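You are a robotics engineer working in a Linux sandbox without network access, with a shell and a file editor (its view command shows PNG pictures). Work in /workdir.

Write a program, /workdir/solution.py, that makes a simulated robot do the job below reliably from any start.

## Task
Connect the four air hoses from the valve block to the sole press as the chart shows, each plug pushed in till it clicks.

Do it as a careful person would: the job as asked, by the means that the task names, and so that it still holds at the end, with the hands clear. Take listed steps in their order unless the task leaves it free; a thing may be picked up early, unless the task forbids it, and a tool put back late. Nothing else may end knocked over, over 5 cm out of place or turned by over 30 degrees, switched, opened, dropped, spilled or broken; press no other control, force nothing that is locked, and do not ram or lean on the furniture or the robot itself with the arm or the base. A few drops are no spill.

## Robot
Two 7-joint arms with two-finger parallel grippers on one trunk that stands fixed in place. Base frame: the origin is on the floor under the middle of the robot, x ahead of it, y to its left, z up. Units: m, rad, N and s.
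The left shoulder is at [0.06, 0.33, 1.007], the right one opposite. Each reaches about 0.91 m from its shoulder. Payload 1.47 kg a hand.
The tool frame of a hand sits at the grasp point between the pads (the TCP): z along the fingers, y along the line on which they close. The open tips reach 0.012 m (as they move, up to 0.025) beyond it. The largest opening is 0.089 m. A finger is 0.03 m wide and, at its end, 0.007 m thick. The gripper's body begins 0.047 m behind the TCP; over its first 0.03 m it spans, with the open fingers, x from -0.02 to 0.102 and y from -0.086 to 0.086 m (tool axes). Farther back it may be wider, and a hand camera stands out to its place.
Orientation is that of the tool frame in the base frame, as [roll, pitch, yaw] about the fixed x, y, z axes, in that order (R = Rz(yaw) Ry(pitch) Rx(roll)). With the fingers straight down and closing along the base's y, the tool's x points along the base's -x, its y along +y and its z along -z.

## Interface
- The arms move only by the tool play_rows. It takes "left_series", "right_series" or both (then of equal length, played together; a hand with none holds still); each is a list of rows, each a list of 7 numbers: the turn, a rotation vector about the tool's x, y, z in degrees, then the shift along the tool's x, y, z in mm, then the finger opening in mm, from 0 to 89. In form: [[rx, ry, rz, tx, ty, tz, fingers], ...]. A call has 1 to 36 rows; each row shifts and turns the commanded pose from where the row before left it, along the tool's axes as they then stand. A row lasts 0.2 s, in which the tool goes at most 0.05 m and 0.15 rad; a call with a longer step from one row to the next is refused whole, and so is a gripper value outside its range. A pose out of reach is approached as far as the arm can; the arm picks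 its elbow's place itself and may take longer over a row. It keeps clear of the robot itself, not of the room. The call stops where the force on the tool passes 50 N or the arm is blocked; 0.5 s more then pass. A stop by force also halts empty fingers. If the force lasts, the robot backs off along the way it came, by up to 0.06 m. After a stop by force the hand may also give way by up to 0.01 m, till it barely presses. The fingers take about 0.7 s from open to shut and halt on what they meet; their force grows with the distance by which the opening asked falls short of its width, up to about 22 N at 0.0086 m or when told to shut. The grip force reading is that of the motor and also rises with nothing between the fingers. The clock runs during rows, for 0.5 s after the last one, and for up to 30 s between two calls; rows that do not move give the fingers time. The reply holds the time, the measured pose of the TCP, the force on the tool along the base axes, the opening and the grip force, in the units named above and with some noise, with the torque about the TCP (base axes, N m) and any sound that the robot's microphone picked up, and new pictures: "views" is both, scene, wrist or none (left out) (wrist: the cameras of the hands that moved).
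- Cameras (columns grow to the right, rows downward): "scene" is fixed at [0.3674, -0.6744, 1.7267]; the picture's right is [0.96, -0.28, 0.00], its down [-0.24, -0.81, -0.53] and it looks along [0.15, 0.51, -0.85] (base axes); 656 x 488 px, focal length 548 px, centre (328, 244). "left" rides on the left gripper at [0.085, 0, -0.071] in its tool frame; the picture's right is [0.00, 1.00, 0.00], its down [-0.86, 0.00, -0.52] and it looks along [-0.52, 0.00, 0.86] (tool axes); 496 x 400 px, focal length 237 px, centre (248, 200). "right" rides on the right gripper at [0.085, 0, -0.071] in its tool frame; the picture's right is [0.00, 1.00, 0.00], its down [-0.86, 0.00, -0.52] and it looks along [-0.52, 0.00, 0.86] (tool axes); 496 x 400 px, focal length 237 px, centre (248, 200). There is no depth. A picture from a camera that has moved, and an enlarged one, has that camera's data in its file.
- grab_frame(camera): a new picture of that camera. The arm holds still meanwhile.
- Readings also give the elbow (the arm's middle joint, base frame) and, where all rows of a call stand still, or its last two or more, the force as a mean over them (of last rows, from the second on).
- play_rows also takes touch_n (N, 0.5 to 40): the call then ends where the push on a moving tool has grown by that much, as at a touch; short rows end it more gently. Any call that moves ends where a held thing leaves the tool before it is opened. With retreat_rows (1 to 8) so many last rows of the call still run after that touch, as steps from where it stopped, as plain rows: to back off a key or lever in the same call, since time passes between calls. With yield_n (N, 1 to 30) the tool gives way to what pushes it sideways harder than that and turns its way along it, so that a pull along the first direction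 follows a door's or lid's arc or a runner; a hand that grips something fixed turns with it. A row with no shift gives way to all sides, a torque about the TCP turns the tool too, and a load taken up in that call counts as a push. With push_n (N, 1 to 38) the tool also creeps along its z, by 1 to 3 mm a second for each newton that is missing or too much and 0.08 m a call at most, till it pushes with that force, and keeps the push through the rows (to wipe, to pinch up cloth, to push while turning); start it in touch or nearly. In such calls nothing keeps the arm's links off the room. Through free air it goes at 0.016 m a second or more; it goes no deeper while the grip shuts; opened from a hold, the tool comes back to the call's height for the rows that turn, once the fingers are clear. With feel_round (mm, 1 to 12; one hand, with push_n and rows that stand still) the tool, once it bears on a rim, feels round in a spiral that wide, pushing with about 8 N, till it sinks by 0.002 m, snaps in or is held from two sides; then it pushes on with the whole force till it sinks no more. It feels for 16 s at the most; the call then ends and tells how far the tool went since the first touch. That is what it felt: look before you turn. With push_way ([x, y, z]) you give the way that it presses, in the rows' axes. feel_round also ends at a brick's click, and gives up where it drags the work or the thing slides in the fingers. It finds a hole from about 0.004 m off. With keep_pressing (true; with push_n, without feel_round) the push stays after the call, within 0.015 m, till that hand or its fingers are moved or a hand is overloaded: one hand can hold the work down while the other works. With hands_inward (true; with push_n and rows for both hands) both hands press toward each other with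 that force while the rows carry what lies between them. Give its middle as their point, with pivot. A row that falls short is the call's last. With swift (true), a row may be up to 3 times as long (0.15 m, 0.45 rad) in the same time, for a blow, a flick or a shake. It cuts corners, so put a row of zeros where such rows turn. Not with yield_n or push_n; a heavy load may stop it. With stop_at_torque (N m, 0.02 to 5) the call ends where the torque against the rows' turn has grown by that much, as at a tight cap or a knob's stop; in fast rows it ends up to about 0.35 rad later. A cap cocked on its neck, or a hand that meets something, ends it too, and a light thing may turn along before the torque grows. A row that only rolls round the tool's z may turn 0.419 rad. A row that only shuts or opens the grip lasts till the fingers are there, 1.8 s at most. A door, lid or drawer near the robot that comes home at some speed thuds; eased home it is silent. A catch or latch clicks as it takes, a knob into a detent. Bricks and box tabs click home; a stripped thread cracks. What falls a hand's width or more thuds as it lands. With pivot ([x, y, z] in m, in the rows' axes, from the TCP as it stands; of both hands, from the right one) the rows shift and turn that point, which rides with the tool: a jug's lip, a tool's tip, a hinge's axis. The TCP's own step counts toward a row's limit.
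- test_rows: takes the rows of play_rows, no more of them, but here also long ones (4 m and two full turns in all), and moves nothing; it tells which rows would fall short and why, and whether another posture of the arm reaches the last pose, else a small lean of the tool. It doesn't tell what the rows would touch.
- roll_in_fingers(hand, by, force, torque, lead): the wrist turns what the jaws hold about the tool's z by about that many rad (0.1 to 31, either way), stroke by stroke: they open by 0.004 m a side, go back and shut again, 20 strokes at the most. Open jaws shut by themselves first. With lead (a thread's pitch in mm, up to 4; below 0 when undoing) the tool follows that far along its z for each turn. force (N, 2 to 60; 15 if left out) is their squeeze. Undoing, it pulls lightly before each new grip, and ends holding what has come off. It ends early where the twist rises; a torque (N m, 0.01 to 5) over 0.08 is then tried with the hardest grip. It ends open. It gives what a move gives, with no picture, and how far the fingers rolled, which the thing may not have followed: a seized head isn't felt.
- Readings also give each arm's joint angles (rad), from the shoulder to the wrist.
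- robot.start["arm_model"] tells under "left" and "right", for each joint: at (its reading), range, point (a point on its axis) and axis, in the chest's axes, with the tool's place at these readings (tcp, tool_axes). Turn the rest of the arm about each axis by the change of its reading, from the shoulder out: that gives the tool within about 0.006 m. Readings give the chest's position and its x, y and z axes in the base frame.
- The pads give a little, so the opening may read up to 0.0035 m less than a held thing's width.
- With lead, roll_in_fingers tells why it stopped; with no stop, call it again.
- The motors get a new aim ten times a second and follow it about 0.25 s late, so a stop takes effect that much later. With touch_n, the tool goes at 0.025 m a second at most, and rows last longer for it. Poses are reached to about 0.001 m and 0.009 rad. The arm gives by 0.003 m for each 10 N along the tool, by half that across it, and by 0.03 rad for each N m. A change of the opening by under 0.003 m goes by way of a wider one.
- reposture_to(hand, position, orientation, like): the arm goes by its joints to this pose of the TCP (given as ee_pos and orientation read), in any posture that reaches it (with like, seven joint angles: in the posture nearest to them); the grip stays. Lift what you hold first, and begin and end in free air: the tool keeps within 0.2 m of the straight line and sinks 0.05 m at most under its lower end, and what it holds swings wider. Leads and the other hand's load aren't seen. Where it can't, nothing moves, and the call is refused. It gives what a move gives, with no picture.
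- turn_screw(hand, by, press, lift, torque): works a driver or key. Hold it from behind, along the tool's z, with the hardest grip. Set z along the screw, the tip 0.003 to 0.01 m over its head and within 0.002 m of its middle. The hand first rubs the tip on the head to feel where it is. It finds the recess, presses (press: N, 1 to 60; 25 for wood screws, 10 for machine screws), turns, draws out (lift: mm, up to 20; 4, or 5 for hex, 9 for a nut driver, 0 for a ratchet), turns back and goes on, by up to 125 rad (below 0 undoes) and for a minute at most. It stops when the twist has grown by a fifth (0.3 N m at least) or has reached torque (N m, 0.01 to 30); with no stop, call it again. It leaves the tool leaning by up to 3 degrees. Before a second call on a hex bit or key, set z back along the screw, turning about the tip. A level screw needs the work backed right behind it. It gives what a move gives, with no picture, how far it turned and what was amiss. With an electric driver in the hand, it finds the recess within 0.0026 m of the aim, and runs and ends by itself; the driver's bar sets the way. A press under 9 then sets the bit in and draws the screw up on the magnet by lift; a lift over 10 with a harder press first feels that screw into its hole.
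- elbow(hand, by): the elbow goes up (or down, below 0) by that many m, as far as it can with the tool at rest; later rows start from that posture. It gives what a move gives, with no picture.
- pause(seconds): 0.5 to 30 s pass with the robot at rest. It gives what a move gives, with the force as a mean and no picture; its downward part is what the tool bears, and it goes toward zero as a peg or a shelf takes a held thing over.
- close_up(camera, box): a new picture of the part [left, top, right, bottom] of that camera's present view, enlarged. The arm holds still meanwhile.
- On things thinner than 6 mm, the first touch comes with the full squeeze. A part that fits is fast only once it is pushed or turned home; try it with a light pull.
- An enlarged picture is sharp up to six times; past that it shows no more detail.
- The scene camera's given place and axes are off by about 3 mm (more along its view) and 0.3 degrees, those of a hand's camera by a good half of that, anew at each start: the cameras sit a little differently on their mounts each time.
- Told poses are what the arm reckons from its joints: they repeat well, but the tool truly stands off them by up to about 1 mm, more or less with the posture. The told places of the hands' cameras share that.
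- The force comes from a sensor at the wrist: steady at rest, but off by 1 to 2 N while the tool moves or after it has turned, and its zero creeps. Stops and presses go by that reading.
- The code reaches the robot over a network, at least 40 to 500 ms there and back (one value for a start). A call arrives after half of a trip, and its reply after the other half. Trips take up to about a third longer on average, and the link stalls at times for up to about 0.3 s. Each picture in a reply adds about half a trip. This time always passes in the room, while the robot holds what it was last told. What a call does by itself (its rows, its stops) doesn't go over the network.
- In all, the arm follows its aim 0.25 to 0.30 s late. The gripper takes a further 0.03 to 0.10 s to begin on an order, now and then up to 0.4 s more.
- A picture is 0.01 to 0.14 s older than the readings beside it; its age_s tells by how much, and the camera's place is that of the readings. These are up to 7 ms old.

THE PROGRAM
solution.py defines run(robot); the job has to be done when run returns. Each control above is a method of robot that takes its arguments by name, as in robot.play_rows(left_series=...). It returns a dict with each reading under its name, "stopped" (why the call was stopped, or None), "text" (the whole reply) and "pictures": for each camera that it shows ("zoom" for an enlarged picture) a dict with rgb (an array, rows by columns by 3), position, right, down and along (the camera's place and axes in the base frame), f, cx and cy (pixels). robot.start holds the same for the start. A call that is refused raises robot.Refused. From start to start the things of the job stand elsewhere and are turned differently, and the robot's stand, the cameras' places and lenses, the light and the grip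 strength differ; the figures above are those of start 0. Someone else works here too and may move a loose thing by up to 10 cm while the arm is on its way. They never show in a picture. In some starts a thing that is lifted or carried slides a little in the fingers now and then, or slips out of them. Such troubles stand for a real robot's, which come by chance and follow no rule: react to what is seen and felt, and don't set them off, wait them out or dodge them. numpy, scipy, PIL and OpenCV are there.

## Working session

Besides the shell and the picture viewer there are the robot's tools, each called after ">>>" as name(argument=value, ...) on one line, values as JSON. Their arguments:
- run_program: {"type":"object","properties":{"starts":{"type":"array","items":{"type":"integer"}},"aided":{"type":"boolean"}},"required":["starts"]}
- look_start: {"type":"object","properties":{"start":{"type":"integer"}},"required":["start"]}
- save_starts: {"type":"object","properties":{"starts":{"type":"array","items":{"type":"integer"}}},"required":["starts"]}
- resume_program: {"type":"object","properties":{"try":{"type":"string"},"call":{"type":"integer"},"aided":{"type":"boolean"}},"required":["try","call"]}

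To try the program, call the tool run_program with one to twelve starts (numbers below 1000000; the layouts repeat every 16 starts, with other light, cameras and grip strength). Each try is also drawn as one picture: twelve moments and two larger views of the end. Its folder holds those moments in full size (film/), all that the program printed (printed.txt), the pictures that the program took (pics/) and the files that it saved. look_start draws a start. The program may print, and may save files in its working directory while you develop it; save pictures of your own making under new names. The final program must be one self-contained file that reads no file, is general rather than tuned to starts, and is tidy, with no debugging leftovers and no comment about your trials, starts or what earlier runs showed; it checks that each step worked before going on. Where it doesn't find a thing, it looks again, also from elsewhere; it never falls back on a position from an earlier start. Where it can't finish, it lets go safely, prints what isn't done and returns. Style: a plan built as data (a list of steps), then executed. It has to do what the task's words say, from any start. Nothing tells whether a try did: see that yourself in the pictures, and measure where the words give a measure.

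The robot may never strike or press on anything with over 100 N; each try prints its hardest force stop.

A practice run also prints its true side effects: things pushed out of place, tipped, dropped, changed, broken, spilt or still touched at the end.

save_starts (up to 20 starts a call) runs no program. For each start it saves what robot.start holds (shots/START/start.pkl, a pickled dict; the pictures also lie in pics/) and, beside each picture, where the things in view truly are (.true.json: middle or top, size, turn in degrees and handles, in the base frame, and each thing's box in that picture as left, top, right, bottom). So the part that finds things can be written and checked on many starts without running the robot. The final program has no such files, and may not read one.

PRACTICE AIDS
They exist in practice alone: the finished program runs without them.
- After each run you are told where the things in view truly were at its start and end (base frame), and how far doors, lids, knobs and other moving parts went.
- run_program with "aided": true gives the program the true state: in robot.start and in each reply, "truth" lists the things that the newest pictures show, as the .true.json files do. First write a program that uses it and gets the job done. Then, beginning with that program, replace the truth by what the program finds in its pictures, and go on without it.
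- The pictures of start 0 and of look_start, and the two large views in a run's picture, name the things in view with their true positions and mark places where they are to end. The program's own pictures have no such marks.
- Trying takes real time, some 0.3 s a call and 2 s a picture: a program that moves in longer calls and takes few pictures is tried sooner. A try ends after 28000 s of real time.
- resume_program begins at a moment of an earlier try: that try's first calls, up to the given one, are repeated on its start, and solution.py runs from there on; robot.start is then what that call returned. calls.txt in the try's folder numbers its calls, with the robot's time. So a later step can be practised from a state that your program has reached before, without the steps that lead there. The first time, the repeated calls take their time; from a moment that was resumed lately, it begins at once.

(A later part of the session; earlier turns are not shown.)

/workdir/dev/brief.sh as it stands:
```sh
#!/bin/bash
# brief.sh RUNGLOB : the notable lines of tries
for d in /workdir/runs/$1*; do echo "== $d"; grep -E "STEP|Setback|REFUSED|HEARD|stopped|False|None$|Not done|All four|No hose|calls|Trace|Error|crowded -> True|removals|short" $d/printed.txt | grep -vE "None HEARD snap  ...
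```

>>> run_program(starts=[2,3,4,6,7,8,9,10])

```text
start 2: the program ran to its end; ended at 2248 s after 1178 calls; force stops 0; side effects: none; picture: runs/016_start2/film.png
truly, at the start (base frame, m): green air hose middle [0.374, 0.172, 0.744]; green hose plug middle [0.416, 0.435, 0.747], turned -150.0 degrees; green hose plug middle [0.33, -0.09, 0.747], turned 24.0 degrees; red air hose middle [0.466, 0.222, 0.743]; red hose plug middle [0.464, 0.42, 0.747], turned -142.0 degrees; red hose plug middle [0.469, 0.024, 0.747], turned -120.0 degrees; blue air hose middle [0.379, -0.054, 0.743]; blue hose plug middle [0.407, 0.24, 0.748], turned -105.0 degrees; blue hose plug middle [0.37, -0.351, 0.747], turned -170.0 degrees; yellow air hose middle [0.414, -0.219, 0.743]; yellow hose plug middle [0.403, -0.011, 0.747], turned -134.0 degrees; yellow hose plug middle [0.423, -0.426, 0.747], turned -147.0 degrees
truly, at the end (base frame, m): green air hose middle [0.603, 0.118, 0.858]; green hose plug middle [0.554, 0.338, 0.813], turned -98.0 degrees; green hose plug middle [0.7, -0.09, 0.827], turned -98.0 degrees; red air hose middle [0.547, 0.166, 0.833]; red hose plug middle [0.554, 0.289, 0.811], turned -42.0 degrees; red hose plug middle [0.61, 0.083, 0.827], turned -145.0 degrees; blue air hose middle [0.562, -0.008, 0.848]; blue hose plug middle [0.554, 0.239, 0.811], turned -52.0 degrees; blue hose plug middle [0.614, -0.232, 0.827], turned -137.0 degrees; yellow air hose middle [0.584, 0.047, 0.864]; yellow hose plug middle [0.555, 0.19, 0.811], turned -2.0 degrees; yellow hose plug middle [0.521, -0.089, 0.828], turned -168.0 degrees
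1.000)
   #1137 play_rows stopped in row 14 (left hand): the force on the tool changed by as much as was asked; the commanded pose now lies on the row's line, as far along as the tool got  []
   #1139 grip left 0 [ 0.4743 -0.0401  0.7731] w 0.0161 27.6 q [ 0.33  0.6   0.19  1.94  1.01  0.82 -2.26]
     supports [0.95]
  #1140 t=2176 measure_held -> P([-0.012  -0.0007  0.0209] z=[0.665 0.028 0.746])
     supports [0.95]
  #1144 t=2184 measure_held -> P([-0.0139 -0.0006  0.0209] z=[0.669 0.018 0.743])
     socket [ 0.7002 -0.0909  0.8136] 0.93
     supports [0.97]
  #1146 t=2185 measure_held -> P([-0.0136 -0.0002  0.0209] z=[0.667 0.023 0.744])
     socket [ 0.7    -0.091   0.8137] 0.83
  #1146 t=2185 line_up -> [[ 0.7002 -0.091   0.8137], P([-0.0136 -0.0002  0.0209] z=[0.667 0.023 0.744])]
      aim-pose [1.  0.5 0.6] pos [ 0.6776 -0.0995  0.8507] F [-0.67  1.03 -0.93] w 0.0161 27.4
      aim-pose [ 1.3  0.2 -0.6] pos [ 0.6773 -0.0992  0.8469] F [-1.81  2.2   1.09] w 0.0161 27.5
      aim-pose [ 0.9  0.9 -1.4] pos [ 0.677  -0.0992  0.8462] F [0.26 0.59 1.99] w 0.0161 28.1
      aim-pose [ 0.8  0.6 -2.2] pos [ 0.6771 -0.0989  0.8455] F [-0.74  1.34  3.2 ] w 0.0161 27.7
      aim-pose [ 0.2  1.5 -3.5] pos [ 0.6772 -0.0993  0.8446] F [-1.05  1.27  4.53] w 0.0161 27.9
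      aim-pose [-0.1  1.8 -5.2] pos [ 0.6769 -0.0992  0.8441] F [1.01 0.41 5.67] w 0.0161 27.7
      aim-pose [ 0.1  1.8 -6.8] pos [ 0.6768 -0.0991  0.8435] F [-1.05  1.19  7.69] w 0.0161 27.8
      aim-pose [-0.5  2.3 -8.5] pos [ 0.6767 -0.0992  0.843 ] F [-0.19  1.56  8.8 ] w 0.0161 28.1
      aim-pose [ -0.7   2.5 -10.3] pos [ 0.6766 -0.0988  0.8426] F [ 0.16  1.26 10.24] w 0.0161 27.8
   #1158 play_rows None HEARD snap []
      aim-pose [-1.   2.7 -8.5] pos [ 0.6767 -0.0986  0.8386] F [1.13 0.86 9.03] w 0.0161 27.3
      aim-pose [ 1.   1.5 -1.8] pos [ 0.6769 -0.0986  0.8388] F [ 2.68 -1.24  1.46] w 0.0161 28.0
      aim-pose [ 2.2  0.8 -0.2] pos [ 0.6771 -0.0989  0.8389] F [-2.04  1.74  2.12] w 0.0161 28.5
      aim-pose [1.9 1.  1.9] pos [ 0.6775 -0.0992  0.839 ] F [-1.51  0.65 -1.1 ] w 0.0161 27.9
  #1161 t=2205 push -> True
  #1161 t=2205 push_home -> True
   #1162 grip left 0.024 [ 0.6784 -0.0986  0.8407] w 0.0235 0.0 q [ 0.93  0.97 -0.3   1.18 -0.6   0.78 -1.57]
   #1165 REFUSED reposture_to it found no way there; nothing moved
   #1168 REFUSED reposture_to it found no way there; nothing moved
  #1174 t=2248 inspect -> None
All four hoses are connected.
calls 1174 clock 2248.1 real 2996

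start 3: the program ran to its end; ended at 1275 s after 689 calls; force stops 0; side effects: none; picture: runs/016_start3/film.png
truly, at the start (base frame, m): green air hose middle [0.5, 0.262, 0.747]; green hose plug middle [0.458, 0.513, 0.747], turned 1.0 degrees; green hose plug middle [0.411, 0.11, 0.747], turned 83.0 degrees; red air hose middle [0.567, 0.292, 0.743]; red hose plug middle [0.566, 0.49, 0.747], turned -147.0 degrees; red hose plug middle [0.567, 0.094, 0.747], turned -146.0 degrees; blue air hose middle [0.479, 0.117, 0.743]; blue hose plug middle [0.509, 0.412, 0.748], turned -102.0 degrees; blue hose plug middle [0.455, -0.18, 0.747], turned 175.0 degrees; yellow air hose middle [0.574, 0.025, 0.743]; yellow hose plug middle [0.579, 0.233, 0.747], turned -148.0 degrees; yellow hose plug middle [0.569, -0.183, 0.747], turned -157.0 degrees
truly, at the end (base frame, m): green air hose middle [0.7, 0.167, 0.855]; green hose plug middle [0.654, 0.388, 0.812], turned 145.0 degrees; green hose plug middle [0.799, -0.039, 0.828], turned 36.0 degrees; red air hose middle [0.651, 0.229, 0.841]; red hose plug middle [0.654, 0.34, 0.811], turned -41.0 degrees; red hose plug middle [0.71, 0.133, 0.827], turned -180.0 degrees; blue air hose middle [0.661, 0.044, 0.847]; blue hose plug middle [0.655, 0.29, 0.812], turned -41.0 degrees; blue hose plug middle [0.713, -0.182, 0.829], turned -125.0 degrees; yellow air hose middle [0.54, 0.053, 0.79]; yellow hose plug middle [0.53, 0.157, 0.747], turned 79.0 degrees; yellow hose plug middle [0.62, -0.04, 0.827], turned -108.0 degrees
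0.0156 27.4
      aim-pose [ -2.4  -0.8 -11. ] pos [0.6345 0.2421 0.8235] F [-0.2   1.68 16.33] w 0.0156 27.0
      aim-pose [ -3.2  -1.  -13. ] pos [0.6344 0.2421 0.8233] F [ 0.34  1.65 19.48] w 0.0156 27.2
      aim-pose [-0.1 -1.3  0.2] pos [0.635  0.2416 0.8238] F [ 2.94  3.5  -0.8 ] w 0.0156 27.1
  #649 t=1194 push -> False
     supports [0.87]
  #650 t=1194 measure_held -> P([-0.0105 -0.0001  0.0157] z=[0.671 0.017 0.741])
   #651 grip left 0.024 [0.6344 0.2404 0.824 ] w 0.0244 0.0 q [ 1.27  0.78 -1.08  2.15  2.15  0.44  1.53]
   #655 grip left 0 [0.6353 0.2418 0.8251] w 0.0156 27.2 q [ 1.25  0.75 -1.07  2.14  2.07  0.43  1.58]
  #655 t=1200 push_home -> False
     supports [0.83]
  #658 t=1203 measure_held -> P([-0.0104  0.      0.0168] z=[0.648 0.011 0.761])
     socket [0.6526 0.2392 0.7982] 0.88
     supports [0.69, 0.67, 0.68, 0.66, 0.59, 0.67, 0.46, 0.36, 0.64, 0.13, 0.12, 0.12, 0.11, 0.11, 0.1, 0.13, 0.11, 0.1, 0.31, 0.47, 0.43, 0.15, 0.13, 0.09, 0.46, 0.45, 0.4]
  #660 t=1204 measure_held -> P([-0.0221 -0.001   0.0261] z=[0.64  0.018 0.768])
     socket [0.6533 0.239  0.7979] 0.82
  #660 t=1204 line_up -> [[0.6533 0.239  0.7979], P([-0.0221 -0.001   0.0261] z=[0.64  0.018 0.768])]
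      aim-pose [ 0.5  0.1 -0.4] pos [0.6176 0.2451 0.835 ] F [ 0.85  0.77 -0.85] w 0.0156 26.5
      aim-pose [ 0.3 -0.6  0.2] pos [0.6178 0.2458 0.8294] F [ 0.9   0.98 -0.52] w 0.0156 26.8
      aim-pose [ 0.3 -0.3 -0.3] pos [0.6178 0.2456 0.8277] F [ 0.79  0.96 -0.52] w 0.0156 27.2
      aim-pose [ 0.3 -0.3  0.1] pos [0.6178 0.2457 0.8251] F [ 0.94  0.76 -0.4 ] w 0.0156 26.8
      aim-pose [ 0.1 -0.3 -0.2] pos [0.618  0.2457 0.8232] F [ 0.93  0.62 -0.54] w 0.0156 27.4
      aim-pose [ 0.2 -0.4  0.1] pos [0.618  0.2457 0.8207] F [ 0.78  0.84 -0.44] w 0.0156 26.8
      aim-pose [ 0.  -0.2 -0.5] pos [0.6181 0.2455 0.8191] F [ 0.71  0.78 -0.36] w 0.0156 26.7
  #670 t=1217 push -> False
     supports [0.63, 0.61, 0.61, 0.4, 0.32, 0.57, 0.43, 0.49, 0.3, 0.16, 0.15, 0.14, 0.13, 0.33, 0.28, 0.15, 0.13, 0.09, 0.08, 0.2, 0.18, 0.07, 0.08, 0.05, 0.37, 0.49, 0.36]
  #671 t=1217 measure_held -> P([-0.028  -0.0036  0.0316] z=[0.697 0.142 0.703])
  #671 t=1217 push_home -> False
  #675 t=1237 lay_down -> None
Setback: the yellow plug sits badly in the fingers.
   #676 grip left 0.024 [0.5212 0.1557 0.77  ] w 0.0241 0.1 q [ 0.81  0.61 -0.56  2.61 -0.35 -0.86  0.42]
  #689 t=1275 inspect -> None
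Not done: yellow to OUTER, yellow to 4, red to HEEL.
calls 689 clock 1275.0 real 1591

start 4: the program ran to its end; ended at 1162 s after 558 calls; force stops 0; side effects: none; picture: runs/016_start4/film.png
truly, at the start (base frame, m): green air hose middle [0.482, 0.152, 0.743]; green hose plug middle [0.453, 0.418, 0.747], turned -31.0 degrees; green hose plug middle [0.516, -0.112, 0.747], turned -11.0 degrees; red air hose middle [0.519, 0.236, 0.743]; red hose plug middle [0.519, 0.434, 0.747], turned -141.0 degrees; red hose plug middle [0.521, 0.038, 0.747], turned -119.0 degrees; blue air hose middle [0.446, 0.0, 0.743]; blue hose plug middle [0.448, 0.298, 0.747], turned 173.0 degrees; blue hose plug middle [0.444, -0.298, 0.747], turned 13.0 degrees; yellow air hose middle [0.489, -0.237, 0.747]; yellow hose plug middle [0.575, -0.051, 0.763], turned 155.0 degrees; yellow hose plug middle [0.44, -0.436, 0.747], turned -139.0 degrees
truly, at the end (base frame, m): green air hose middle [0.682, 0.075, 0.871]; green hose plug middle [0.604, 0.289, 0.811], turned -40.0 degrees; green hose plug middle [0.749, -0.14, 0.827], turned -160.0 degrees; red air hose middle [0.62, 0.124, 0.852]; red hose plug middle [0.604, 0.24, 0.812], turned -52.0 degrees; red hose plug middle [0.66, 0.033, 0.827], turned -151.0 degrees; blue air hose middle [0.664, -0.048, 0.859]; blue hose plug middle [0.604, 0.19, 0.81], turned -50.0 degrees; blue hose plug middle [0.664, -0.284, 0.827], turned -140.0 degrees; yellow air hose middle [0.627, -0.005, 0.868]; yellow hose plug middle [0.604, 0.14, 0.811], turned 9.0 degrees; yellow hose plug middle [0.57, -0.14, 0.827], turned -171.0 degrees
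_rows stopped in row 15 (right hand): the force on the tool changed by as much as was asked; the commanded pose now lies on the row's line, as far along as the tool got  []
   #525 grip right 0 [ 0.4546 -0.0768  0.7685] w 0.016 27.9 q [ 0.83  0.8  -0.08  1.54 -0.35  1.49  2.7 ]
     supports [0.98]
  #526 t=1088 measure_held -> P([-0.0128  0.0005  0.0184] z=[0.707 0.002 0.707])
     supports [0.73, 0.63, 0.69, 0.74, 0.62, 0.51, 0.73, 0.63, 0.72, 0.19, 0.16, 0.17, 0.25, 0.29, 0.27, 0.17, 0.18, 0.23, 0.21, 0.15, 0.21, 0.22, 0.24, 0.25, 0.65, 0.63, 0.58]
  #530 t=1097 measure_held -> P([-0.0133  0.0001  0.0181] z=[ 0.72  -0.003  0.694])
     socket [ 0.7489 -0.1407  0.8121] 0.91
     supports [0.86]
  #532 t=1100 measure_held -> P([-0.0131  0.0003  0.018 ] z=[ 0.718 -0.     0.696])
     socket [ 0.7489 -0.1408  0.8121] 0.7
  #532 t=1100 line_up -> [[ 0.7489 -0.1408  0.8121], P([-0.0131  0.0003  0.018 ] z=[ 0.718 -0.     0.696])]
      aim-pose [-0.3 -0.7 -1.7] pos [ 0.7279 -0.1491  0.846 ] F [-0.16  0.92  0.62] w 0.016 28.0
      aim-pose [-0.1 -1.2 -2.4] pos [ 0.7277 -0.1486  0.8417] F [-0.69  0.79  2.58] w 0.016 27.1
      aim-pose [-0.4 -1.  -3.3] pos [ 0.7274 -0.1489  0.8411] F [1.29 1.71 3.79] w 0.016 27.9
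      aim-pose [-0.5 -1.3 -4.2] pos [ 0.7275 -0.1485  0.8398] F [0.4  1.33 5.69] w 0.016 27.7
      aim-pose [-1.  -1.1 -5.6] pos [ 0.7276 -0.1487  0.839 ] F [-0.33  1.22  6.88] w 0.016 28.3
      aim-pose [-1.6 -1.2 -7.3] pos [ 0.7276 -0.1487  0.8385] F [-1.51  0.88  8.67] w 0.016 27.8
      aim-pose [-2.4 -1.3 -8.8] pos [ 0.7273 -0.1487  0.8378] F [-0.49  0.84  9.95] w 0.016 27.0
      aim-pose [ -3.   -1.4 -10.4] pos [ 0.7272 -0.1488  0.8372] F [ 0.4   1.44 11.67] w 0.016 28.1
      aim-pose [ -3.3  -1.4 -12.2] pos [ 0.7271 -0.1488  0.8368] F [-0.26  1.18 13.1 ] w 0.016 27.6
   #545 play_rows None HEARD snap []
      aim-pose [ -4.   -1.9 -10.8] pos [ 0.7272 -0.1484  0.8332] F [ 3.28  1.38 11.63] w 0.016 27.6
      aim-pose [-1.3 -1.2 -3.3] pos [ 0.7277 -0.1483  0.8335] F [1.71 1.72 4.03] w 0.016 28.1
      aim-pose [-0.1 -0.9 -1.1] pos [ 0.7277 -0.1482  0.8336] F [ 1.26 -0.22  2.54] w 0.016 28.5
      aim-pose [ 0.5 -1.2  0.1] pos [ 0.7279 -0.1482  0.8338] F [-0.12 -0.88 -0.74] w 0.016 28.1
  #548 t=1126 push -> True
  #548 t=1126 push_home -> True
   #549 grip right 0.024 [ 0.7279 -0.1482  0.8337] w 0.0236 0.1 q [ 0.03  0.69  0.39  1.88  0.7  -0.26  2.26]
  #558 t=1162 inspect -> None
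All four hoses are connected.
calls 558 clock 1161.8 real 1392

start 6: the program ran to its end; ended at 761 s after 377 calls; force stops 0; side effects: none; picture: runs/016_start6/film.png
truly, at the start (base frame, m): green air hose middle [0.435, 0.008, 0.743]; green hose plug middle [0.444, 0.275, 0.747], turned -5.0 degrees; green hose plug middle [0.428, -0.26, 0.747], turned 0.0 degrees; red air hose middle [0.586, 0.244, 0.743]; red hose plug middle [0.604, 0.441, 0.747], turned -148.0 degrees; red hose plug middle [0.569, 0.047, 0.747], turned -126.0 degrees; blue air hose middle [0.484, -0.055, 0.743]; blue hose plug middle [0.498, 0.242, 0.747], turned 168.0 degrees; blue hose plug middle [0.47, -0.353, 0.747], turned 168.0 degrees; yellow air hose middle [0.54, -0.252, 0.743]; yellow hose plug middle [0.523, -0.045, 0.747], turned -132.0 degrees; yellow hose plug middle [0.555, -0.46, 0.747], turned -146.0 degrees
truly, at the end (base frame, m): green air hose middle [0.731, 0.08, 0.873]; green hose plug middle [0.654, 0.289, 0.812], turned 69.0 degrees; green hose plug middle [0.8, -0.139, 0.827], turned -159.0 degrees; red air hose middle [0.722, 0.138, 0.856]; red hose plug middle [0.654, 0.24, 0.811], turned -60.0 degrees; red hose plug middle [0.71, 0.033, 0.827], turned -150.0 degrees; blue air hose middle [0.647, -0.057, 0.849]; blue hose plug middle [0.654, 0.189, 0.81], turned -1.0 degrees; blue hose plug middle [0.713, -0.282, 0.827], turned -140.0 degrees; yellow air hose middle [0.683, -0.002, 0.874]; yellow hose plug middle [0.654, 0.14, 0.811], turned 9.0 degrees; yellow hose plug middle [0.621, -0.139, 0.827], turned 171.0 degrees
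8375] w 0.0238 0.1 q [ 0.17  0.78  0.18  1.65  0.67 -0.09  2.35]
#338 t=677 STEP ('green', '1', 'INNER')
  #339 t=677 find_plugs green -> [P([0.4891 0.1349 0.7475] z=[-0.616  0.788  0.   ] room 1.000)]
  #339 t=677 best_routes -> [R(left c1.7 l45 s130)]
     supports [0.98]
  #342 t=686 measure_plug green -> P([0.4863 0.1376 0.7488] z=[-0.615  0.788  0.015] room 1.000)
     supports [0.98]
  #344 t=688 measure_plug green -> P([0.4865 0.1375 0.7484] z=[-0.617  0.787  0.016] room 1.000)
   #346 play_rows stopped in row 16 (left hand): the force on the tool changed by as much as was asked; the commanded pose now lies on the row's line, as far along as the tool got  []
   #348 grip left 0 [0.4892 0.134  0.7694] w 0.0158 27.2 q [ 0.61  0.9  -0.08  1.34 -0.2   1.65  2.83]
     supports [0.96]
  #349 t=698 measure_held -> P([-0.0117  0.0001  0.0176] z=[ 0.707 -0.006  0.707])
     supports [0.96]
  #353 t=706 measure_held -> P([-0.0134  0.0002  0.0179] z=[ 0.719 -0.009  0.695])
     socket [0.6531 0.2917 0.7981] 0.9
     supports [0.95]
  #355 t=708 measure_held -> P([-0.0139 -0.0003  0.0176] z=[ 0.715 -0.008  0.699])
     socket [0.6533 0.291  0.7978] 0.63
  #355 t=708 line_up -> [[0.6533 0.291  0.7978], P([-0.0139 -0.0003  0.0176] z=[ 0.715 -0.008  0.699])]
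      aim-pose [ 0.5 -0.3 -0.3] pos [0.6395 0.3084 0.8307] F [-0.43  0.8   0.51] w 0.0158 28.2
      aim-pose [ 0.4  0.4 -1.7] pos [0.6396 0.3077 0.8271] F [-0.63  0.3   2.11] w 0.0158 28.2
      aim-pose [ 0.1  0.2 -2. ] pos [0.6394 0.3078 0.8259] F [-0.89  0.22  3.88] w 0.0158 28.2
      aim-pose [-0.4 -0.1 -2.9] pos [0.6392 0.3079 0.8246] F [-0.16 -0.16  5.35] w 0.0158 27.8
      aim-pose [-0.8 -0.7 -4.6] pos [0.6391 0.3082 0.8241] F [-0.49  0.57  7.1 ] w 0.0158 27.9
      aim-pose [-1.6 -0.4 -6.1] pos [0.6392 0.3078 0.8234] F [0.14 0.26 9.06] w 0.0158 27.8
      aim-pose [-1.8 -0.7 -7.3] pos [0.639  0.3079 0.8224] F [-1.11  0.3  11.89] w 0.0158 28.4
   #365 play_rows None HEARD snap []
      aim-pose [-2.4 -0.9 -6.7] pos [0.6388 0.308  0.8196] F [2.28 0.44 9.65] w 0.0158 28.2
      aim-pose [-0.  -1.  -0.5] pos [0.6391 0.3079 0.8198] F [3.11 0.46 1.22] w 0.0158 27.6
      aim-pose [ 1.1 -1.   0. ] pos [0.6392 0.3078 0.8198] F [1.07 2.08 1.47] w 0.0158 27.4
  #367 t=727 push -> True
  #367 t=727 push_home -> True
   #368 grip left 0.024 [0.6395 0.3066 0.8202] w 0.0238 0.0 q [-0.18  0.44  0.08  2.06  1.38  0.62  0.96]
  #377 t=761 inspect -> None
All four hoses are connected.
calls 377 clock 760.9 real 870

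start 7: the program ran to its end; ended at 566 s after 350 calls; force stops 0; side effects: none; picture: runs/016_start7/film.png
truly, at the start (base frame, m): green air hose middle [0.492, 0.117, 0.744]; green hose plug middle [0.543, 0.377, 0.747], turned 148.0 degrees; green hose plug middle [0.385, -0.127, 0.747], turned -42.0 degrees; red air hose middle [0.485, 0.102, 0.743]; red hose plug middle [0.518, 0.297, 0.747], turned -152.0 degrees; red hose plug middle [0.453, -0.093, 0.747], turned -136.0 degrees; blue air hose middle [0.435, -0.064, 0.743]; blue hose plug middle [0.445, 0.234, 0.747], turned 167.0 degrees; blue hose plug middle [0.426, -0.362, 0.747], turned 157.0 degrees; yellow air hose middle [0.47, -0.291, 0.744]; yellow hose plug middle [0.342, -0.133, 0.747], turned 0.0 degrees; yellow hose plug middle [0.532, -0.484, 0.747], turned -170.0 degrees
truly, at the end (base frame, m): green air hose middle [0.662, 0.073, 0.864]; green hose plug middle [0.604, 0.289, 0.811], turned -50.0 degrees; green hose plug middle [0.75, -0.139, 0.827], turned -170.0 degrees; red air hose middle [0.592, 0.125, 0.881]; red hose plug middle [0.604, 0.24, 0.812], turned 10.0 degrees; red hose plug middle [0.66, 0.032, 0.827], turned -89.0 degrees; blue air hose middle [0.593, -0.06, 0.849]; blue hose plug middle [0.604, 0.188, 0.812], turned -2.0 degrees; blue hose plug middle [0.663, -0.282, 0.829], turned -137.0 degrees; yellow air hose middle [0.638, -0.005, 0.864]; yellow hose plug middle [0.605, 0.139, 0.812], turned -15.0 degrees; yellow hose plug middle [0.571, -0.139, 0.828], turned -180.0 degrees
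P([ 0.4345 -0.0459  0.7478] z=[-0.995 -0.096  0.012] room 1.000)
   #315 play_rows stopped in row 16 (right hand): the force on the tool changed by as much as was asked; the commanded pose now lies on the row's line, as far along as the tool got  []
   #317 grip right 0 [ 0.4386 -0.0459  0.7694] w 0.0158 28.0 q [ 0.42  0.89  0.11  1.37  0.22  1.62 -2.79]
     supports [0.95]
  #318 t=502 measure_held -> P([-0.0122 -0.0001  0.0183] z=[ 0.706 -0.003  0.708])
     supports [0.87]
  #322 t=510 measure_held -> P([-0.013  -0.0001  0.0185] z=[ 0.713 -0.003  0.701])
     socket [ 0.7499 -0.1409  0.8123] 0.93
     supports [0.86]
  #324 t=511 measure_held -> P([-0.0128 -0.0002  0.0186] z=[ 0.711 -0.006  0.704])
     socket [ 0.7497 -0.1409  0.8124] 0.7
  #324 t=511 line_up -> [[ 0.7499 -0.1408  0.8124], P([-0.0128 -0.0002  0.0186] z=[ 0.711 -0.006  0.704])]
      aim-pose [-0.4 -1.8  0.2] pos [ 0.7275 -0.1444  0.8461] F [-0.11  1.8   0.16] w 0.0158 28.2
      aim-pose [ 0.1 -1.9 -1.3] pos [ 0.727  -0.1443  0.8426] F [-0.68  1.27  2.44] w 0.0158 28.3
      aim-pose [-0.9 -2.2 -1.8] pos [ 0.7274 -0.1443  0.8416] F [-1.06  1.    4.15] w 0.0158 28.2
      aim-pose [-1.7 -2.5 -3.6] pos [ 0.7273 -0.1444  0.8412] F [-0.46  1.52  5.5 ] w 0.0158 28.2
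      aim-pose [-2.2 -2.5 -4.9] pos [ 0.7271 -0.1446  0.8403] F [1.82 1.77 6.22] w 0.0158 28.2
      aim-pose [-2.  -2.7 -6.6] pos [ 0.727  -0.1446  0.8398] F [0.92 1.6  7.72] w 0.0158 27.9
      aim-pose [-2.1 -2.7 -8.1] pos [ 0.7269 -0.1448  0.8391] F [-1.96  1.37 10.1 ] w 0.0158 27.8
      aim-pose [-3.2 -3.1 -9.9] pos [ 0.7268 -0.1448  0.8387] F [ 0.14  1.99 10.87] w 0.0158 27.9
   #336 play_rows None HEARD snap []
      aim-pose [-3.7 -3.1 -8.2] pos [ 0.7268 -0.1448  0.8348] F [1.5  2.42 9.71] w 0.0158 28.2
      aim-pose [-1.7 -2.6 -1.8] pos [ 0.7271 -0.1446  0.8351] F [1.37 1.93 3.34] w 0.0158 27.8
      aim-pose [-0.7 -2.4  0.3] pos [ 0.7272 -0.1446  0.8352] F [2.56 2.41 0.82] w 0.0158 27.7
      aim-pose [-0.1 -2.2  0.8] pos [ 0.7275 -0.1446  0.8352] F [-0.79  2.42 -0.39] w 0.0158 27.9
  #339 t=529 push -> True
  #339 t=529 push_home -> True
   #340 grip right 0.024 [ 0.7281 -0.1453  0.8363] w 0.0238 0.1 q [ 0.51  0.67 -0.31  1.92 -0.31 -0.23 -2.64]
   #341 play_rows stopped in row 7 (right hand): the force on the tool changed by as much as was asked; the commanded pose now lies on the row's line, as far along as the tool got  []
  #350 t=566 inspect -> None
All four hoses are connected.
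calls 350 clock 566.0 real 838

start 8: the program ran to its end; ended at 534 s after 328 calls; force stops 0; side effects: none; picture: runs/016_start8/film.png
truly, at the start (base frame, m): green air hose middle [0.449, -0.019, 0.743]; green hose plug middle [0.435, 0.248, 0.747], turned 0.0 degrees; green hose plug middle [0.465, -0.287, 0.747], turned 5.0 degrees; red air hose middle [0.559, 0.12, 0.743]; red hose plug middle [0.559, 0.317, 0.747], turned -143.0 degrees; red hose plug middle [0.561, -0.078, 0.747], turned -120.0 degrees; blue air hose middle [0.485, -0.142, 0.743]; blue hose plug middle [0.483, 0.156, 0.747], turned 171.0 degrees; blue hose plug middle [0.487, -0.44, 0.747], turned 171.0 degrees; yellow air hose middle [0.531, -0.22, 0.743]; yellow hose plug middle [0.538, -0.013, 0.747], turned -139.0 degrees; yellow hose plug middle [0.523, -0.428, 0.747], turned -152.0 degrees
truly, at the end (base frame, m): green air hose middle [0.726, 0.024, 0.885]; green hose plug middle [0.654, 0.239, 0.811], turned -50.0 degrees; green hose plug middle [0.8, -0.19, 0.826], turned -159.0 degrees; red air hose middle [0.721, 0.091, 0.895]; red hose plug middle [0.654, 0.19, 0.811], turned -66.0 degrees; red hose plug middle [0.71, -0.017, 0.828], turned -150.0 degrees; blue air hose middle [0.644, -0.109, 0.839]; blue hose plug middle [0.654, 0.139, 0.811], turned -2.0 degrees; blue hose plug middle [0.713, -0.332, 0.827], turned -141.0 degrees; yellow air hose middle [0.674, -0.053, 0.862]; yellow hose plug middle [0.654, 0.09, 0.811], turned -31.0 degrees; yellow hose plug middle [0.621, -0.19, 0.828], turned -120.0 degrees
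3  0.024] room 1.000)
     supports [0.97]
  #290 t=465 measure_plug green -> P([ 0.4903 -0.1624  0.7479] z=[-0.432 -0.902  0.019] room 1.000)
   #293 play_rows stopped in row 15 (right hand): the force on the tool changed by as much as was asked; the commanded pose now lies on the row's line, as far along as the tool got  []
   #295 grip right 0 [ 0.4917 -0.1584  0.7692] w 0.0159 27.5 q [ 0.64  0.81 -0.09  1.53 -0.33  1.52  2.72]
     supports [0.94]
  #296 t=473 measure_held -> P([-0.0122  0.0002  0.0177] z=[0.706 0.005 0.708])
     supports [0.9]
  #300 t=482 measure_held -> P([-0.0136  0.0003  0.0185] z=[0.704 0.003 0.71 ])
     socket [ 0.8005 -0.1898  0.812 ] 0.93
     supports [0.9]
  #302 t=483 measure_held -> P([-0.0123 -0.0003  0.019 ] z=[0.71  0.003 0.704])
     socket [ 0.7999 -0.1902  0.8123] 0.69
  #302 t=483 line_up -> [[ 0.8005 -0.19    0.8123], P([-0.0123 -0.0003  0.019 ] z=[0.71  0.003 0.704])]
      aim-pose [-0.4  0.5  0.5] pos [ 0.7794 -0.1978  0.8475] F [ 1.09 -0.42  0.1 ] w 0.0159 28.2
      aim-pose [-0.1  0.9 -0.5] pos [ 0.7791 -0.1982  0.8435] F [ 0.82 -1.23  1.16] w 0.0159 26.8
      aim-pose [-0.1  0.5 -1. ] pos [ 0.779  -0.1981  0.8425] F [ 1.3  -1.39  2.21] w 0.0159 28.4
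      aim-pose [-0.4  0.1 -2.3] pos [ 0.7788 -0.1981  0.8416] F [ 0.29 -1.55  3.79] w 0.0159 27.8
      aim-pose [-1.1 -0.4 -3.7] pos [ 0.7786 -0.1981  0.8408] F [ 1.34 -0.87  5.28] w 0.0159 27.5
      aim-pose [-1.7 -0.5 -5.6] pos [ 0.7787 -0.1983  0.8405] F [ 3.04 -0.29  5.59] w 0.0159 28.5
      aim-pose [-1.4 -0.7 -7. ] pos [ 0.7785 -0.1982  0.8397] F [ 1.66 -0.47  7.51] w 0.0159 27.8
      aim-pose [-1.6 -0.7 -8.7] pos [ 0.7784 -0.1983  0.8392] F [ 0.64 -0.38  9.03] w 0.0159 28.2
      aim-pose [ -2.4  -0.9 -10.2] pos [ 0.7784 -0.1982  0.8385] F [ 1.72  0.03 10.49] w 0.0159 28.1
      aim-pose [ -2.4  -0.9 -11.7] pos [ 0.7781 -0.1981  0.8378] F [ 0.73 -0.97 12.71] w 0.0159 27.7
   #316 play_rows None HEARD snap []
      aim-pose [ -3.5  -0.9 -10.2] pos [ 0.7784 -0.1984  0.8341] F [ 4.75  0.37 10.26] w 0.0159 28.0
      aim-pose [-0.8 -0.3 -3.3] pos [ 0.7788 -0.1984  0.8343] F [ 2.28 -0.63  4.84] w 0.0159 28.1
      aim-pose [ 0.4 -0.2 -0.1] pos [ 0.7789 -0.1984  0.8344] F [1.61 0.25 2.34] w 0.0159 27.9
  #318 t=504 push -> True
  #318 t=504 push_home -> True
   #319 grip right 0.024 [ 0.7788 -0.1993  0.8346] w 0.0235 0.0 q [-0.04  0.77  0.34  1.7   0.69 -0.1   2.19]
  #328 t=534 inspect -> None
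All four hoses are connected.
calls 328 clock 533.5 real 693

start 9: the program ran to its end; ended at 933 s after 502 calls; force stops 0; side effects: none; picture: runs/016_start9/film.png
truly, at the start (base frame, m): green air hose middle [0.42, 0.153, 0.743]; green hose plug middle [0.44, 0.415, 0.747], turned -4.0 degrees; green hose plug middle [0.382, -0.105, 0.747], turned 19.0 degrees; red air hose middle [0.502, 0.153, 0.743]; red hose plug middle [0.499, 0.35, 0.747], turned -142.0 degrees; red hose plug middle [0.507, -0.045, 0.747], turned -119.0 degrees; blue air hose middle [0.414, -0.13, 0.743]; blue hose plug middle [0.398, 0.162, 0.747], turned -126.0 degrees; blue hose plug middle [0.42, -0.426, 0.747], turned -159.0 degrees; yellow air hose middle [0.512, -0.22, 0.743]; yellow hose plug middle [0.465, -0.017, 0.747], turned -124.0 degrees; yellow hose plug middle [0.558, -0.422, 0.747], turned -137.0 degrees
truly, at the end (base frame, m): green air hose middle [0.681, 0.075, 0.87]; green hose plug middle [0.604, 0.289, 0.811], turned -50.0 degrees; green hose plug middle [0.75, -0.14, 0.826], turned -160.0 degrees; red air hose middle [0.634, 0.123, 0.872]; red hose plug middle [0.604, 0.24, 0.811], turned -49.0 degrees; red hose plug middle [0.66, 0.033, 0.826], turned -140.0 degrees; blue air hose middle [0.658, -0.042, 0.867]; blue hose plug middle [0.604, 0.19, 0.811], turned 47.0 degrees; blue hose plug middle [0.664, -0.283, 0.826], turned -130.0 degrees; yellow air hose middle [0.581, -0.004, 0.896]; yellow hose plug middle [0.604, 0.14, 0.811], turned -10.0 degrees; yellow hose plug middle [0.57, -0.14, 0.827], turned 71.0 degrees
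]
  #458 t=851 best_routes -> [R(left c1.1 l45 s190), R(right c1.5 l45 s240), R(left c2.2 l45 s210)]
     supports [0.98]
  #461 t=858 measure_plug yellow -> P([ 0.4397 -0.1311  0.7511] z=[-0.35  -0.936  0.02 ] room 1.000)
     supports [0.98]
  #463 t=860 measure_plug yellow -> P([ 0.4396 -0.1319  0.7489] z=[-0.348 -0.937  0.008] room 1.000)
   #466 play_rows stopped in row 16 (left hand): the force on the tool changed by as much as was asked; the commanded pose now lies on the row's line, as far along as the tool got  []
   #468 grip left 0 [ 0.4416 -0.1285  0.7692] w 0.016 26.6 q [ 0.47  0.66  0.25  1.88  1.11  0.68 -2.19]
     supports [0.93]
  #469 t=868 measure_held -> P([-0.0122  0.0002  0.0172] z=[ 0.715 -0.011  0.699])
     supports [0.95]
  #473 t=875 measure_held -> P([-0.0141 -0.      0.0176] z=[ 0.723 -0.012  0.691])
     socket [ 0.5712 -0.1388  0.8137] 0.39
     supports [0.94]
  #475 t=877 measure_held -> P([-0.0139 -0.0002  0.0177] z=[ 0.723 -0.015  0.691])
     socket [ 0.5721 -0.1387  0.8127] 0.54
  #475 t=877 line_up -> [[ 0.5712 -0.1388  0.8127], P([-0.0139 -0.0002  0.0177] z=[ 0.723 -0.015  0.691])]
      aim-pose [-0.5  0.8  0.2] pos [ 0.5495 -0.1423  0.8453] F [ 3.15 -1.88  1.57] w 0.016 25.7
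      aim-pose [ 0.5  1.2 -1. ] pos [ 0.5485 -0.1427  0.8415] F [ 1.1  -1.68  4.07] w 0.016 26.4
      aim-pose [-0.3  1.3 -2. ] pos [ 0.5483 -0.1425  0.841 ] F [ 3.79 -4.24  4.19] w 0.016 26.0
      aim-pose [-0.5  1.1 -2.8] pos [ 0.5484 -0.1428  0.8403] F [ 1.91 -2.06  6.27] w 0.016 25.8
      aim-pose [-1.2  1.3 -3.9] pos [ 0.5483 -0.1427  0.8392] F [ 2.34 -2.46  8.05] w 0.016 26.2
      aim-pose [-1.7  1.4 -5.7] pos [ 0.5481 -0.1426  0.8388] F [ 3.33 -2.75  9.2 ] w 0.016 26.0
      aim-pose [-1.9  1.5 -7. ] pos [ 0.5479 -0.1426  0.8379] F [ 2.57 -2.11 11.48] w 0.016 26.3
      aim-pose [-2.4  1.8 -8.8] pos [ 0.5478 -0.1425  0.8375] F [ 3.7  -2.82 12.44] w 0.016 26.0
   #486 play_rows None HEARD snap []
      aim-pose [-2.9  1.9 -7.6] pos [ 0.548  -0.1426  0.8341] F [ 5.02 -3.34 11.13] w 0.016 26.3
      aim-pose [-1.1  0.3 -1.1] pos [ 0.5482 -0.1427  0.8343] F [ 5.25 -2.93  3.93] w 0.016 26.1
      aim-pose [-0.2 -0.3  0.6] pos [ 0.5483 -0.1428  0.8343] F [ 4.1  -0.68  3.42] w 0.016 26.2
  #488 t=892 push -> True
  #488 t=892 push_home -> True
   #489 grip left 0.024 [ 0.5484 -0.1438  0.8347] w 0.0236 0.0 q [ 1.22  0.74 -0.37  1.62 -0.87  0.65 -1.34]
  #502 t=933 inspect -> None
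All four hoses are connected.
calls 502 clock 932.7 real 1094

start 10: the program crashed; ended at 170 s after 108 calls; force stops 0; side effects: none; picture: runs/016_start10/film.png
truly, at the start (base frame, m): green air hose middle [0.511, -0.036, 0.744]; green hose plug middle [0.488, 0.231, 0.747], turned 97.0 degrees; green hose plug middle [0.553, -0.3, 0.747], turned 27.0 degrees; red air hose middle [0.584, 0.066, 0.743]; red hose plug middle [0.601, 0.263, 0.747], turned -148.0 degrees; red hose plug middle [0.569, -0.131, 0.747], turned -125.0 degrees; blue air hose middle [0.531, -0.255, 0.745]; blue hose plug middle [0.47, 0.036, 0.747], turned 178.0 degrees; blue hose plug middle [0.586, -0.546, 0.747], turned 37.0 degrees; yellow air hose middle [0.53, -0.254, 0.749]; yellow hose plug middle [0.526, -0.048, 0.747], turned 179.0 degrees; yellow hose plug middle [0.557, -0.46, 0.747], turned 7.0 degrees
truly, at the end (base frame, m): green air hose middle [0.515, -0.035, 0.745]; green hose plug middle [0.488, 0.231, 0.747], turned -164.0 degrees; green hose plug middle [0.554, -0.299, 0.747], turned -13.0 degrees; red air hose middle [0.584, 0.066, 0.743]; red hose plug middle [0.601, 0.263, 0.747], turned -148.0 degrees; red hose plug middle [0.569, -0.131, 0.747], turned -125.0 degrees; blue air hose middle [0.595, -0.206, 0.763]; blue hose plug middle [0.489, 0.031, 0.747], turned -173.0 degrees; blue hose plug middle [0.643, -0.436, 0.751], turned -14.0 degrees; yellow air hose middle [0.589, -0.192, 0.787]; yellow hose plug middle [0.532, -0.058, 0.747], turned -30.0 degrees; yellow hose plug middle [0.62, -0.24, 0.827], turned -10.0 degrees; hose chart middle [0.975, -0.005, 0.873], turned -89.0 degrees
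   ~~~~^^^^^^^^^^^^^^
  File "solution.py", line 1426, in run
    job.attempt(job.connect, step, count > 0)
    ~~~~~~~~~~~^^^^^^^^^^^^^^^^^^^^^^^^^^^^^^
  File "solution.py", line 1411, in attempt
    deed()
    ~~~~^^
  File "solution.py", line 1409, in <lambda>
    for deed in (lambda: action(*details), lambda: self.park(*self.arms)):
                         ~~~~~~^^^^^^^^^^
  File "solution.py", line 1503, in _connect
    return _co(s, step, *a)
  File "solution.py", line 1384, in connect
    if closely and not (plug and self.lay_aside(step, plug, tail)):
                                 ~~~~~~~~~~~~~~^^^^^^^^^^^^^^^^^^
  File "solution.py", line 1464, in g
    r = f(*a, **k)
  File "solution.py", line 1284, in lay_aside
    plug = self.approach(step.colour, plug, route)
  File "solution.py", line 1232, in approach
    before, plug = plug, self.measure_plug(arm.look(plug.place, span), colour, plug)
                         ~~~~~~~~~~~~~~~~~^^^^^^^^^^^^^^^^^^^^^^^^^^^^^^^^^^^^^^^^^^
  File "solution.py", line 1464, in g
    r = f(*a, **k)
  File "solution.py", line 1172, in measure_plug
    plug = fit_plug(view, colour, rough)
  File "solution.py", line 1479, in fit_plug
    _S.clear(); r = _fp(view, colour, guess, *a, **k); print('     supports', _S); _LOG.append(('plug', _Link.n, guess, r, view.eye, view.axes, colour, a, k)); return r
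                    ~~~^^^^^^^^^^^^^^^^^^^^^^^^^^^^^^
  File "solution.py", line 589, in fit_plug
    plug, support = fit_shape([view], colour, lambda eye: plug_outline(eye, held), start, doubt,
                    ~~~~~~~~~^^^^^^^^^^^^^^^^^^^^^^^^^^^^^^^^^^^^^^^^^^^^^^^^^^^^^^^^^^^^^^^^^^^
                              (0.005, 0.003, 0.0015, 0.0008))
                              ^^^^^^^^^^^^^^^^^^^^^^^^^^^^^^^
  File "solution.py", line 1473, in fit_shape
    r = _fs(views, colour, *a); _S.append(round(float(r[1]), 2))
  File "solution.py", line 568, in fit_shape
    edges = outline(placed(inverse(pose(x)), view.eye))
  File "solution.py", line 589, in <lambda>
    plug, support = fit_shape([view], colour, lambda eye: plug_outline(eye, held), start, doubt,
                                                          ~~~~~~~~~~~~^^^^^^^^^^^
  File "solution.py", line 502, in plug_outline
    return join(edges)
  File "solution.py", line 479, in join
    return Edges(*(np.concatenate(part) for part in zip(*edges)))
TypeError: Edges.__new__() missing 4 required positional arguments: 'points', 'along', 'inner', and 'tinted'
```

```bash
cd /workdir && dev/brief.sh 016_start3 150 80; dev/brief.sh 016_start10 150 20
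```

```text
== /workdir/runs/016_start3
#27 ('yellow','OUTER', #64 ('yellow','4', #65 ('yellow','4', 
  #70 t=98 removals -> [R(left c-1.5 l88 s0), R(left c-1.5 l-88 s0), R(left c-1.2 l-88 s0), R(left c-1.2 l-70 s0)]
  #81 t=132 lay_down -> None
#85 ('yellow','4', #125 ('blue','3', #160 ('blue','TOE', #194 ('red','2', #229 ('red','HEEL', #265 ('green','1', #301 ('green','INNER', 
Setback: there is no room for the hand at the green plug.
#310 ('green','INNER', 
  #329 t=578 lay_down -> None
Setback: the green plug sits badly in the fingers.
#333 ('green','INNER', #386 ('yellow','4', #392 ('yellow','4', 
  #421 t=743 removals -> [R(left c-1.2 l-70 s0), R(left c-0.9 l-70 s0), R(left c-0.9 l-50 s0), R(left c-0.6 l-70 s0)]
  #431 t=775 lay_down -> None
  #431 t=775 draw_out -> None
#436 ('yellow','4', 
  #465 t=836 removals -> [R(right c-0.2 l50 s0), R(right c0.1 l50 s0), R(right c0.4 l50 s0)]
  #475 t=876 lay_down -> None
  #475 t=876 draw_out -> None
   #476 play_rows None HEARD pop []
#479 ('yellow','4', 
  #485 t=896 measure_plug yellow -> None
  #511 t=937 removals -> [R(left c-1.5 l-88 s0), R(left c-1.5 l88 s0), R(left c-1.2 l-88 s0), R(left c-1.2 l88 s0)]
  #521 t=975 lay_down -> None
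  #521 t=975 draw_out -> None
#525 ('yellow','4', 
  #545 t=1014 removals -> []
  #545 t=1014 lay_aside -> False
  #552 t=1026 removals -> [R(left c-1.5 l-88 s0), R(left c-1.2 l70 s0), R(left c-1.2 l-88 s0), R(left c-1.0 l88 s0)]
  #562 t=1065 lay_down -> None
  #562 t=1065 draw_out -> None
#566 ('yellow','4', 
  #603 t=1136 push -> False
  #619 t=1156 push -> False
  #635 t=1176 push -> False
  #649 t=1194 push -> False
  #655 t=1200 push_home -> False
  #670 t=1217 push -> False
  #671 t=1217 push_home -> False
  #675 t=1237 lay_down -> None
Setback: the yellow plug sits badly in the fingers.
Not done: yellow to OUTER, yellow to 4, red to HEEL.
calls 689 clock 1275.0 real 1591
== /workdir/runs/016_start10
#28 ('yellow','OUTER', #30 ('yellow','OUTER', 
  #39 t=45 removals -> [R(right c-1.5 l-88 s0), R(right c-1.5 l88 s0), R(right c-1.2 l-88 s0), R(right c-1.2 l88 s0)]
  #52 t=74 lay_down -> None
#56 ('yellow','OUTER', #97 ('yellow','4', #98 ('yellow','4', 
  #103 t=160 removals -> [R(right c-1.5 l-88 s0), R(right c-1.5 l88 s0), R(left c-1.5 l-88 s0), R(right c-1.2 l-88 s0)]
calls 108 clock 169.5 real 279
Traceback (most recent call last):
TypeError: Edges.__new__() missing 4 required positional arguments: 'points', 'along', 'inner', and 'tinted'
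```

View /workdir/runs/016_start3/film.png

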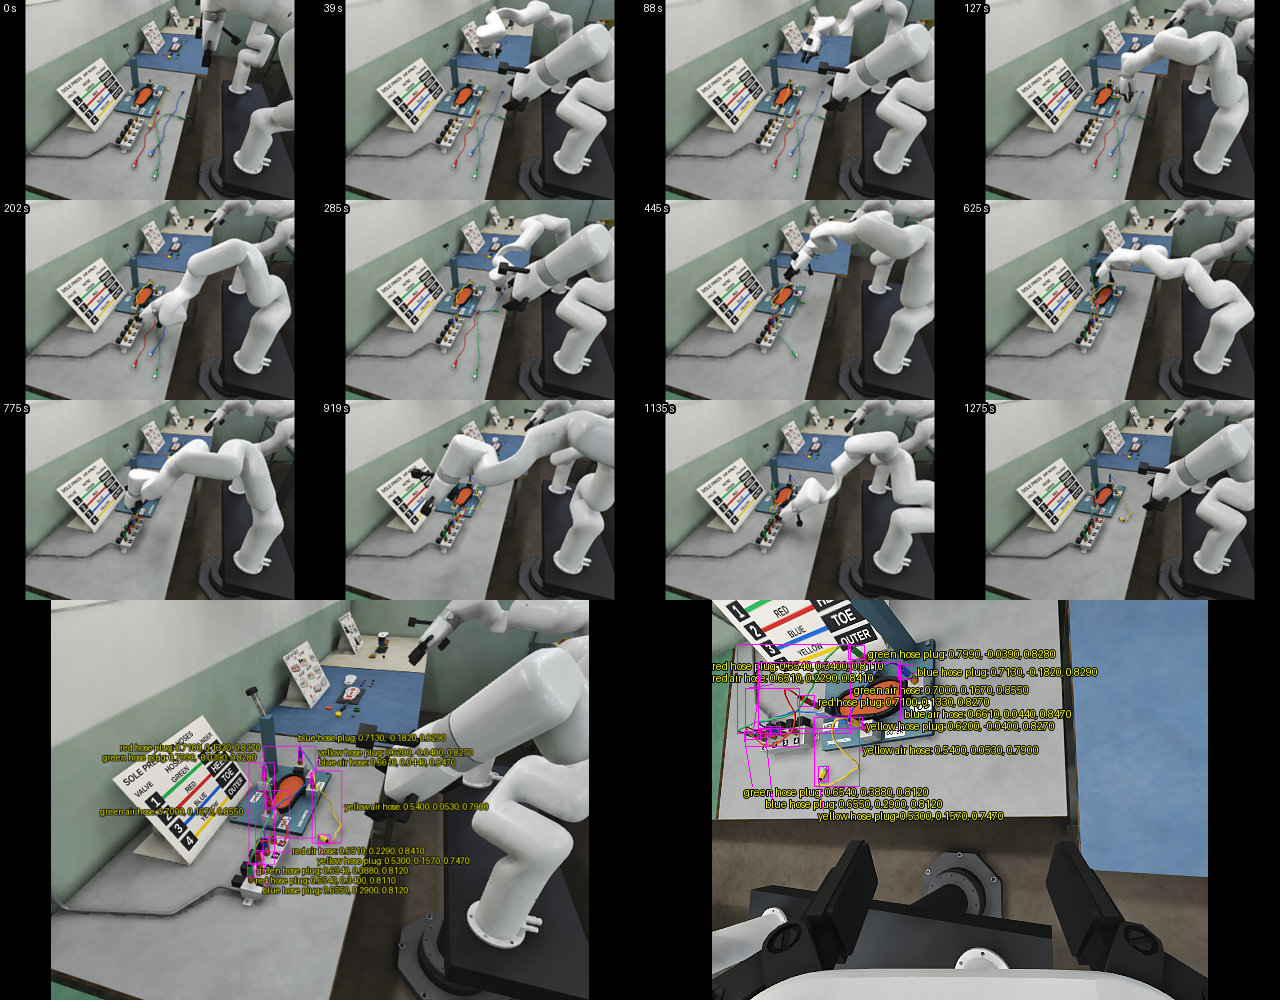

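```bash
cd /workdir && grep -n "" runs/016_start3/calls.txt | sed -n '374,392p;676,690p' | cut -c1-150; cat dev/show.py; ls runs/016_start3/pics | tr '\n' ' ' | cut -c1-1500
```

```text
374:374 674.2 s play_rows
375:375 675.8 s play_rows
376:376 678.9 s reposture_to
377:377 682.8 s reposture_to
378:378 682.9 s close_up
379:379 684.5 s reposture_to
380:380 684.6 s close_up
381:381 689.4 s reposture_to
382:382 689.5 s close_up
383:383 692.9 s reposture_to
384:384 697.0 s reposture_to
385:385 697.1 s close_up
386:386 701.3 s reposture_to
387:387 701.4 s close_up
388:388 701.6 s close_up
389:389 701.8 s close_up
390:390 702.0 s close_up
391:391 702.2 s close_up
392:392 702.5 s close_up
676:676 1238.2 s play_rows
677:677 1249.7 s play_rows
678:678 1251.6 s play_rows
679:679 1253.8 s reposture_to
680:680 1257.9 s reposture_to
681:681 1258.0 s close_up
682:682 1262.0 s reposture_to
683:683 1266.0 s reposture_to
684:684 1266.2 s close_up
685:685 1267.6 s reposture_to
686:686 1267.7 s close_up
687:687 1271.5 s reposture_to
688:688 1271.6 s close_up
689:689 1275.0 s reposture_to
"""show.py RUN [from [to]] [cols=4] : montage of the run's pictures with fits"""
import sys,glob,pickle,os
sys.path.insert(0,'/workdir/dev')
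from t_vis import *
run=glob.glob('/workdir/runs/%s*'%sys.argv[1])[0]
opt=dict(a.split('=') for a in sys.argv[2:] if '=' in a);sel=[a for a in sys.argv[2:] if '=' not in a]
want=set()
for a in sel:
    lo,_,hi=a.partition('-');want|=set(range(int(lo),int(hi or lo)+1))
log=[p for p in glob.glob(run+'/**/log.pkl',recursive=True)];log=pickle.load(open(log[0],'rb')) if log else []
ims=[]
for n,f in pics(run).items():
    if want and n not in want or 'scene' in f: continue
    v=V(f);im=(255*np.clip(cv2.imread(f)/255.,0,1)**float(opt.get('g',.75))).astype(np.uint8)
    for e in log:
        if e[0] in('plug','socket') and e[1]==n and e[3] is not None and opt.get('fit','1')=='1':
            v.eye,v.axes=e[4],e[5];p=Pose(*e[3]);E=(socket_outline if e[0]=='socket' else lambda x:plug_outline(x,bool(e[8].get('held'))))(placed(inverse(p),v.eye))
            for (u,w),t in zip(v.project(placed(p,E.points)),E.tinted): cv2.circle(im,(int(round(u)),int(round(w))),1,(255,0,255) if t else (255,255,0),-1)
    cv2.putText(im,str(n),(4,22),0,.8,(0,0,0),4);cv2.putText(im,str(n),(4,22),0,.8,(0,255,255),2)
    ims.append(cv2.resize(im,(496,400)))
c=int(opt.get('cols',4));ims+=[ims[0]*0]*(-len(ims)%c)
m=np.vstack([np.hstack(ims[i:i+c]) for i in range(0,len(ims),c)]);s=float(opt.get('s',.8))
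cv2.imwrite('/tmp/m.png',cv2.resize(m,None,fx=s,fy=s,interpolation=cv2.INTER_AREA))
000_left.json 000_left.png 000_right.json 000_right.png 000_scene.json 000_scene.png 005_left.json 005_left.png 007_left.json 007_left.png 010_right.json 010_right.png 012_right.json 012_right.png 014_zoom.json 014_zoom.png 018_zoom.json 018_zoom.png 022_zoom.json 022_zoom.png 025_zoom.json 025_zoom.png 026_zoom.json 026_zoom.png 027_zoom.json 027_zoom.png 028_zoom.json 028_zoom.png 029_zoom.json 029_zoom.png 030_zoom.json 030_zoom.png 031_zoom.json 031_zoom.png 032_zoom.json 032_zoom.png 033_zoom.json 033_zoom.png 034_zoom.json 034_zoom.png 038_zoom.json 038_zoom.png 040_zoom.json 040_zoom.png 048_zoom.json 048_zoom.png 053_zoom.json 053_zoom.png 055_zoom.json 055_zoom.png 080_zoom.json 080_zoom.png 081_zoom.json 081_zoom.png 083_zoom.json 083_zoom.png 086_zoom.json 086_zoom.png 090_zoom.json 090_zoom.png 092_zoom.json 092_zoom.png 108_zoom.json 108_zoom.png 111_zoom.json 111_zoom.png 116_zoom.json 116_zoom.png 118_zoom.json 118_zoom.png 126_zoom.json 126_zoom.png 131_zoom.json 131_zoom.png 133_zoom.json 133_zoom.png 155_zoom.json 155_zoom.png 156_zoom.json 156_zoom.png 159_zoom.json 159_zoom.png 162_zoom.json 162_zoom.png 168_zoom.json 168_zoom.png 173_zoom.json 173_zoom.png 175_zoom.json 175_zoom.png 194_zoom.json 194_zoom.png 197_zoom.json 197_zoom.png 200_zoom.json 200_zoom.png 206_zoom.json 206_zoom.png 211_zoom.json 211_zoom.png 213_zoom.json 213_zoom.png 232_zoom.json 232_zoom.png 233_zoom.json 233_zoom.png 236_zoom.json 236_zoom.png 238_zoom.json 238_zoom.png 243_zoo
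```

```bash
cd /workdir && python dev/show.py 016_start3 378-385 681-688 cols=4 s=.8
```

```text
(no output)
```

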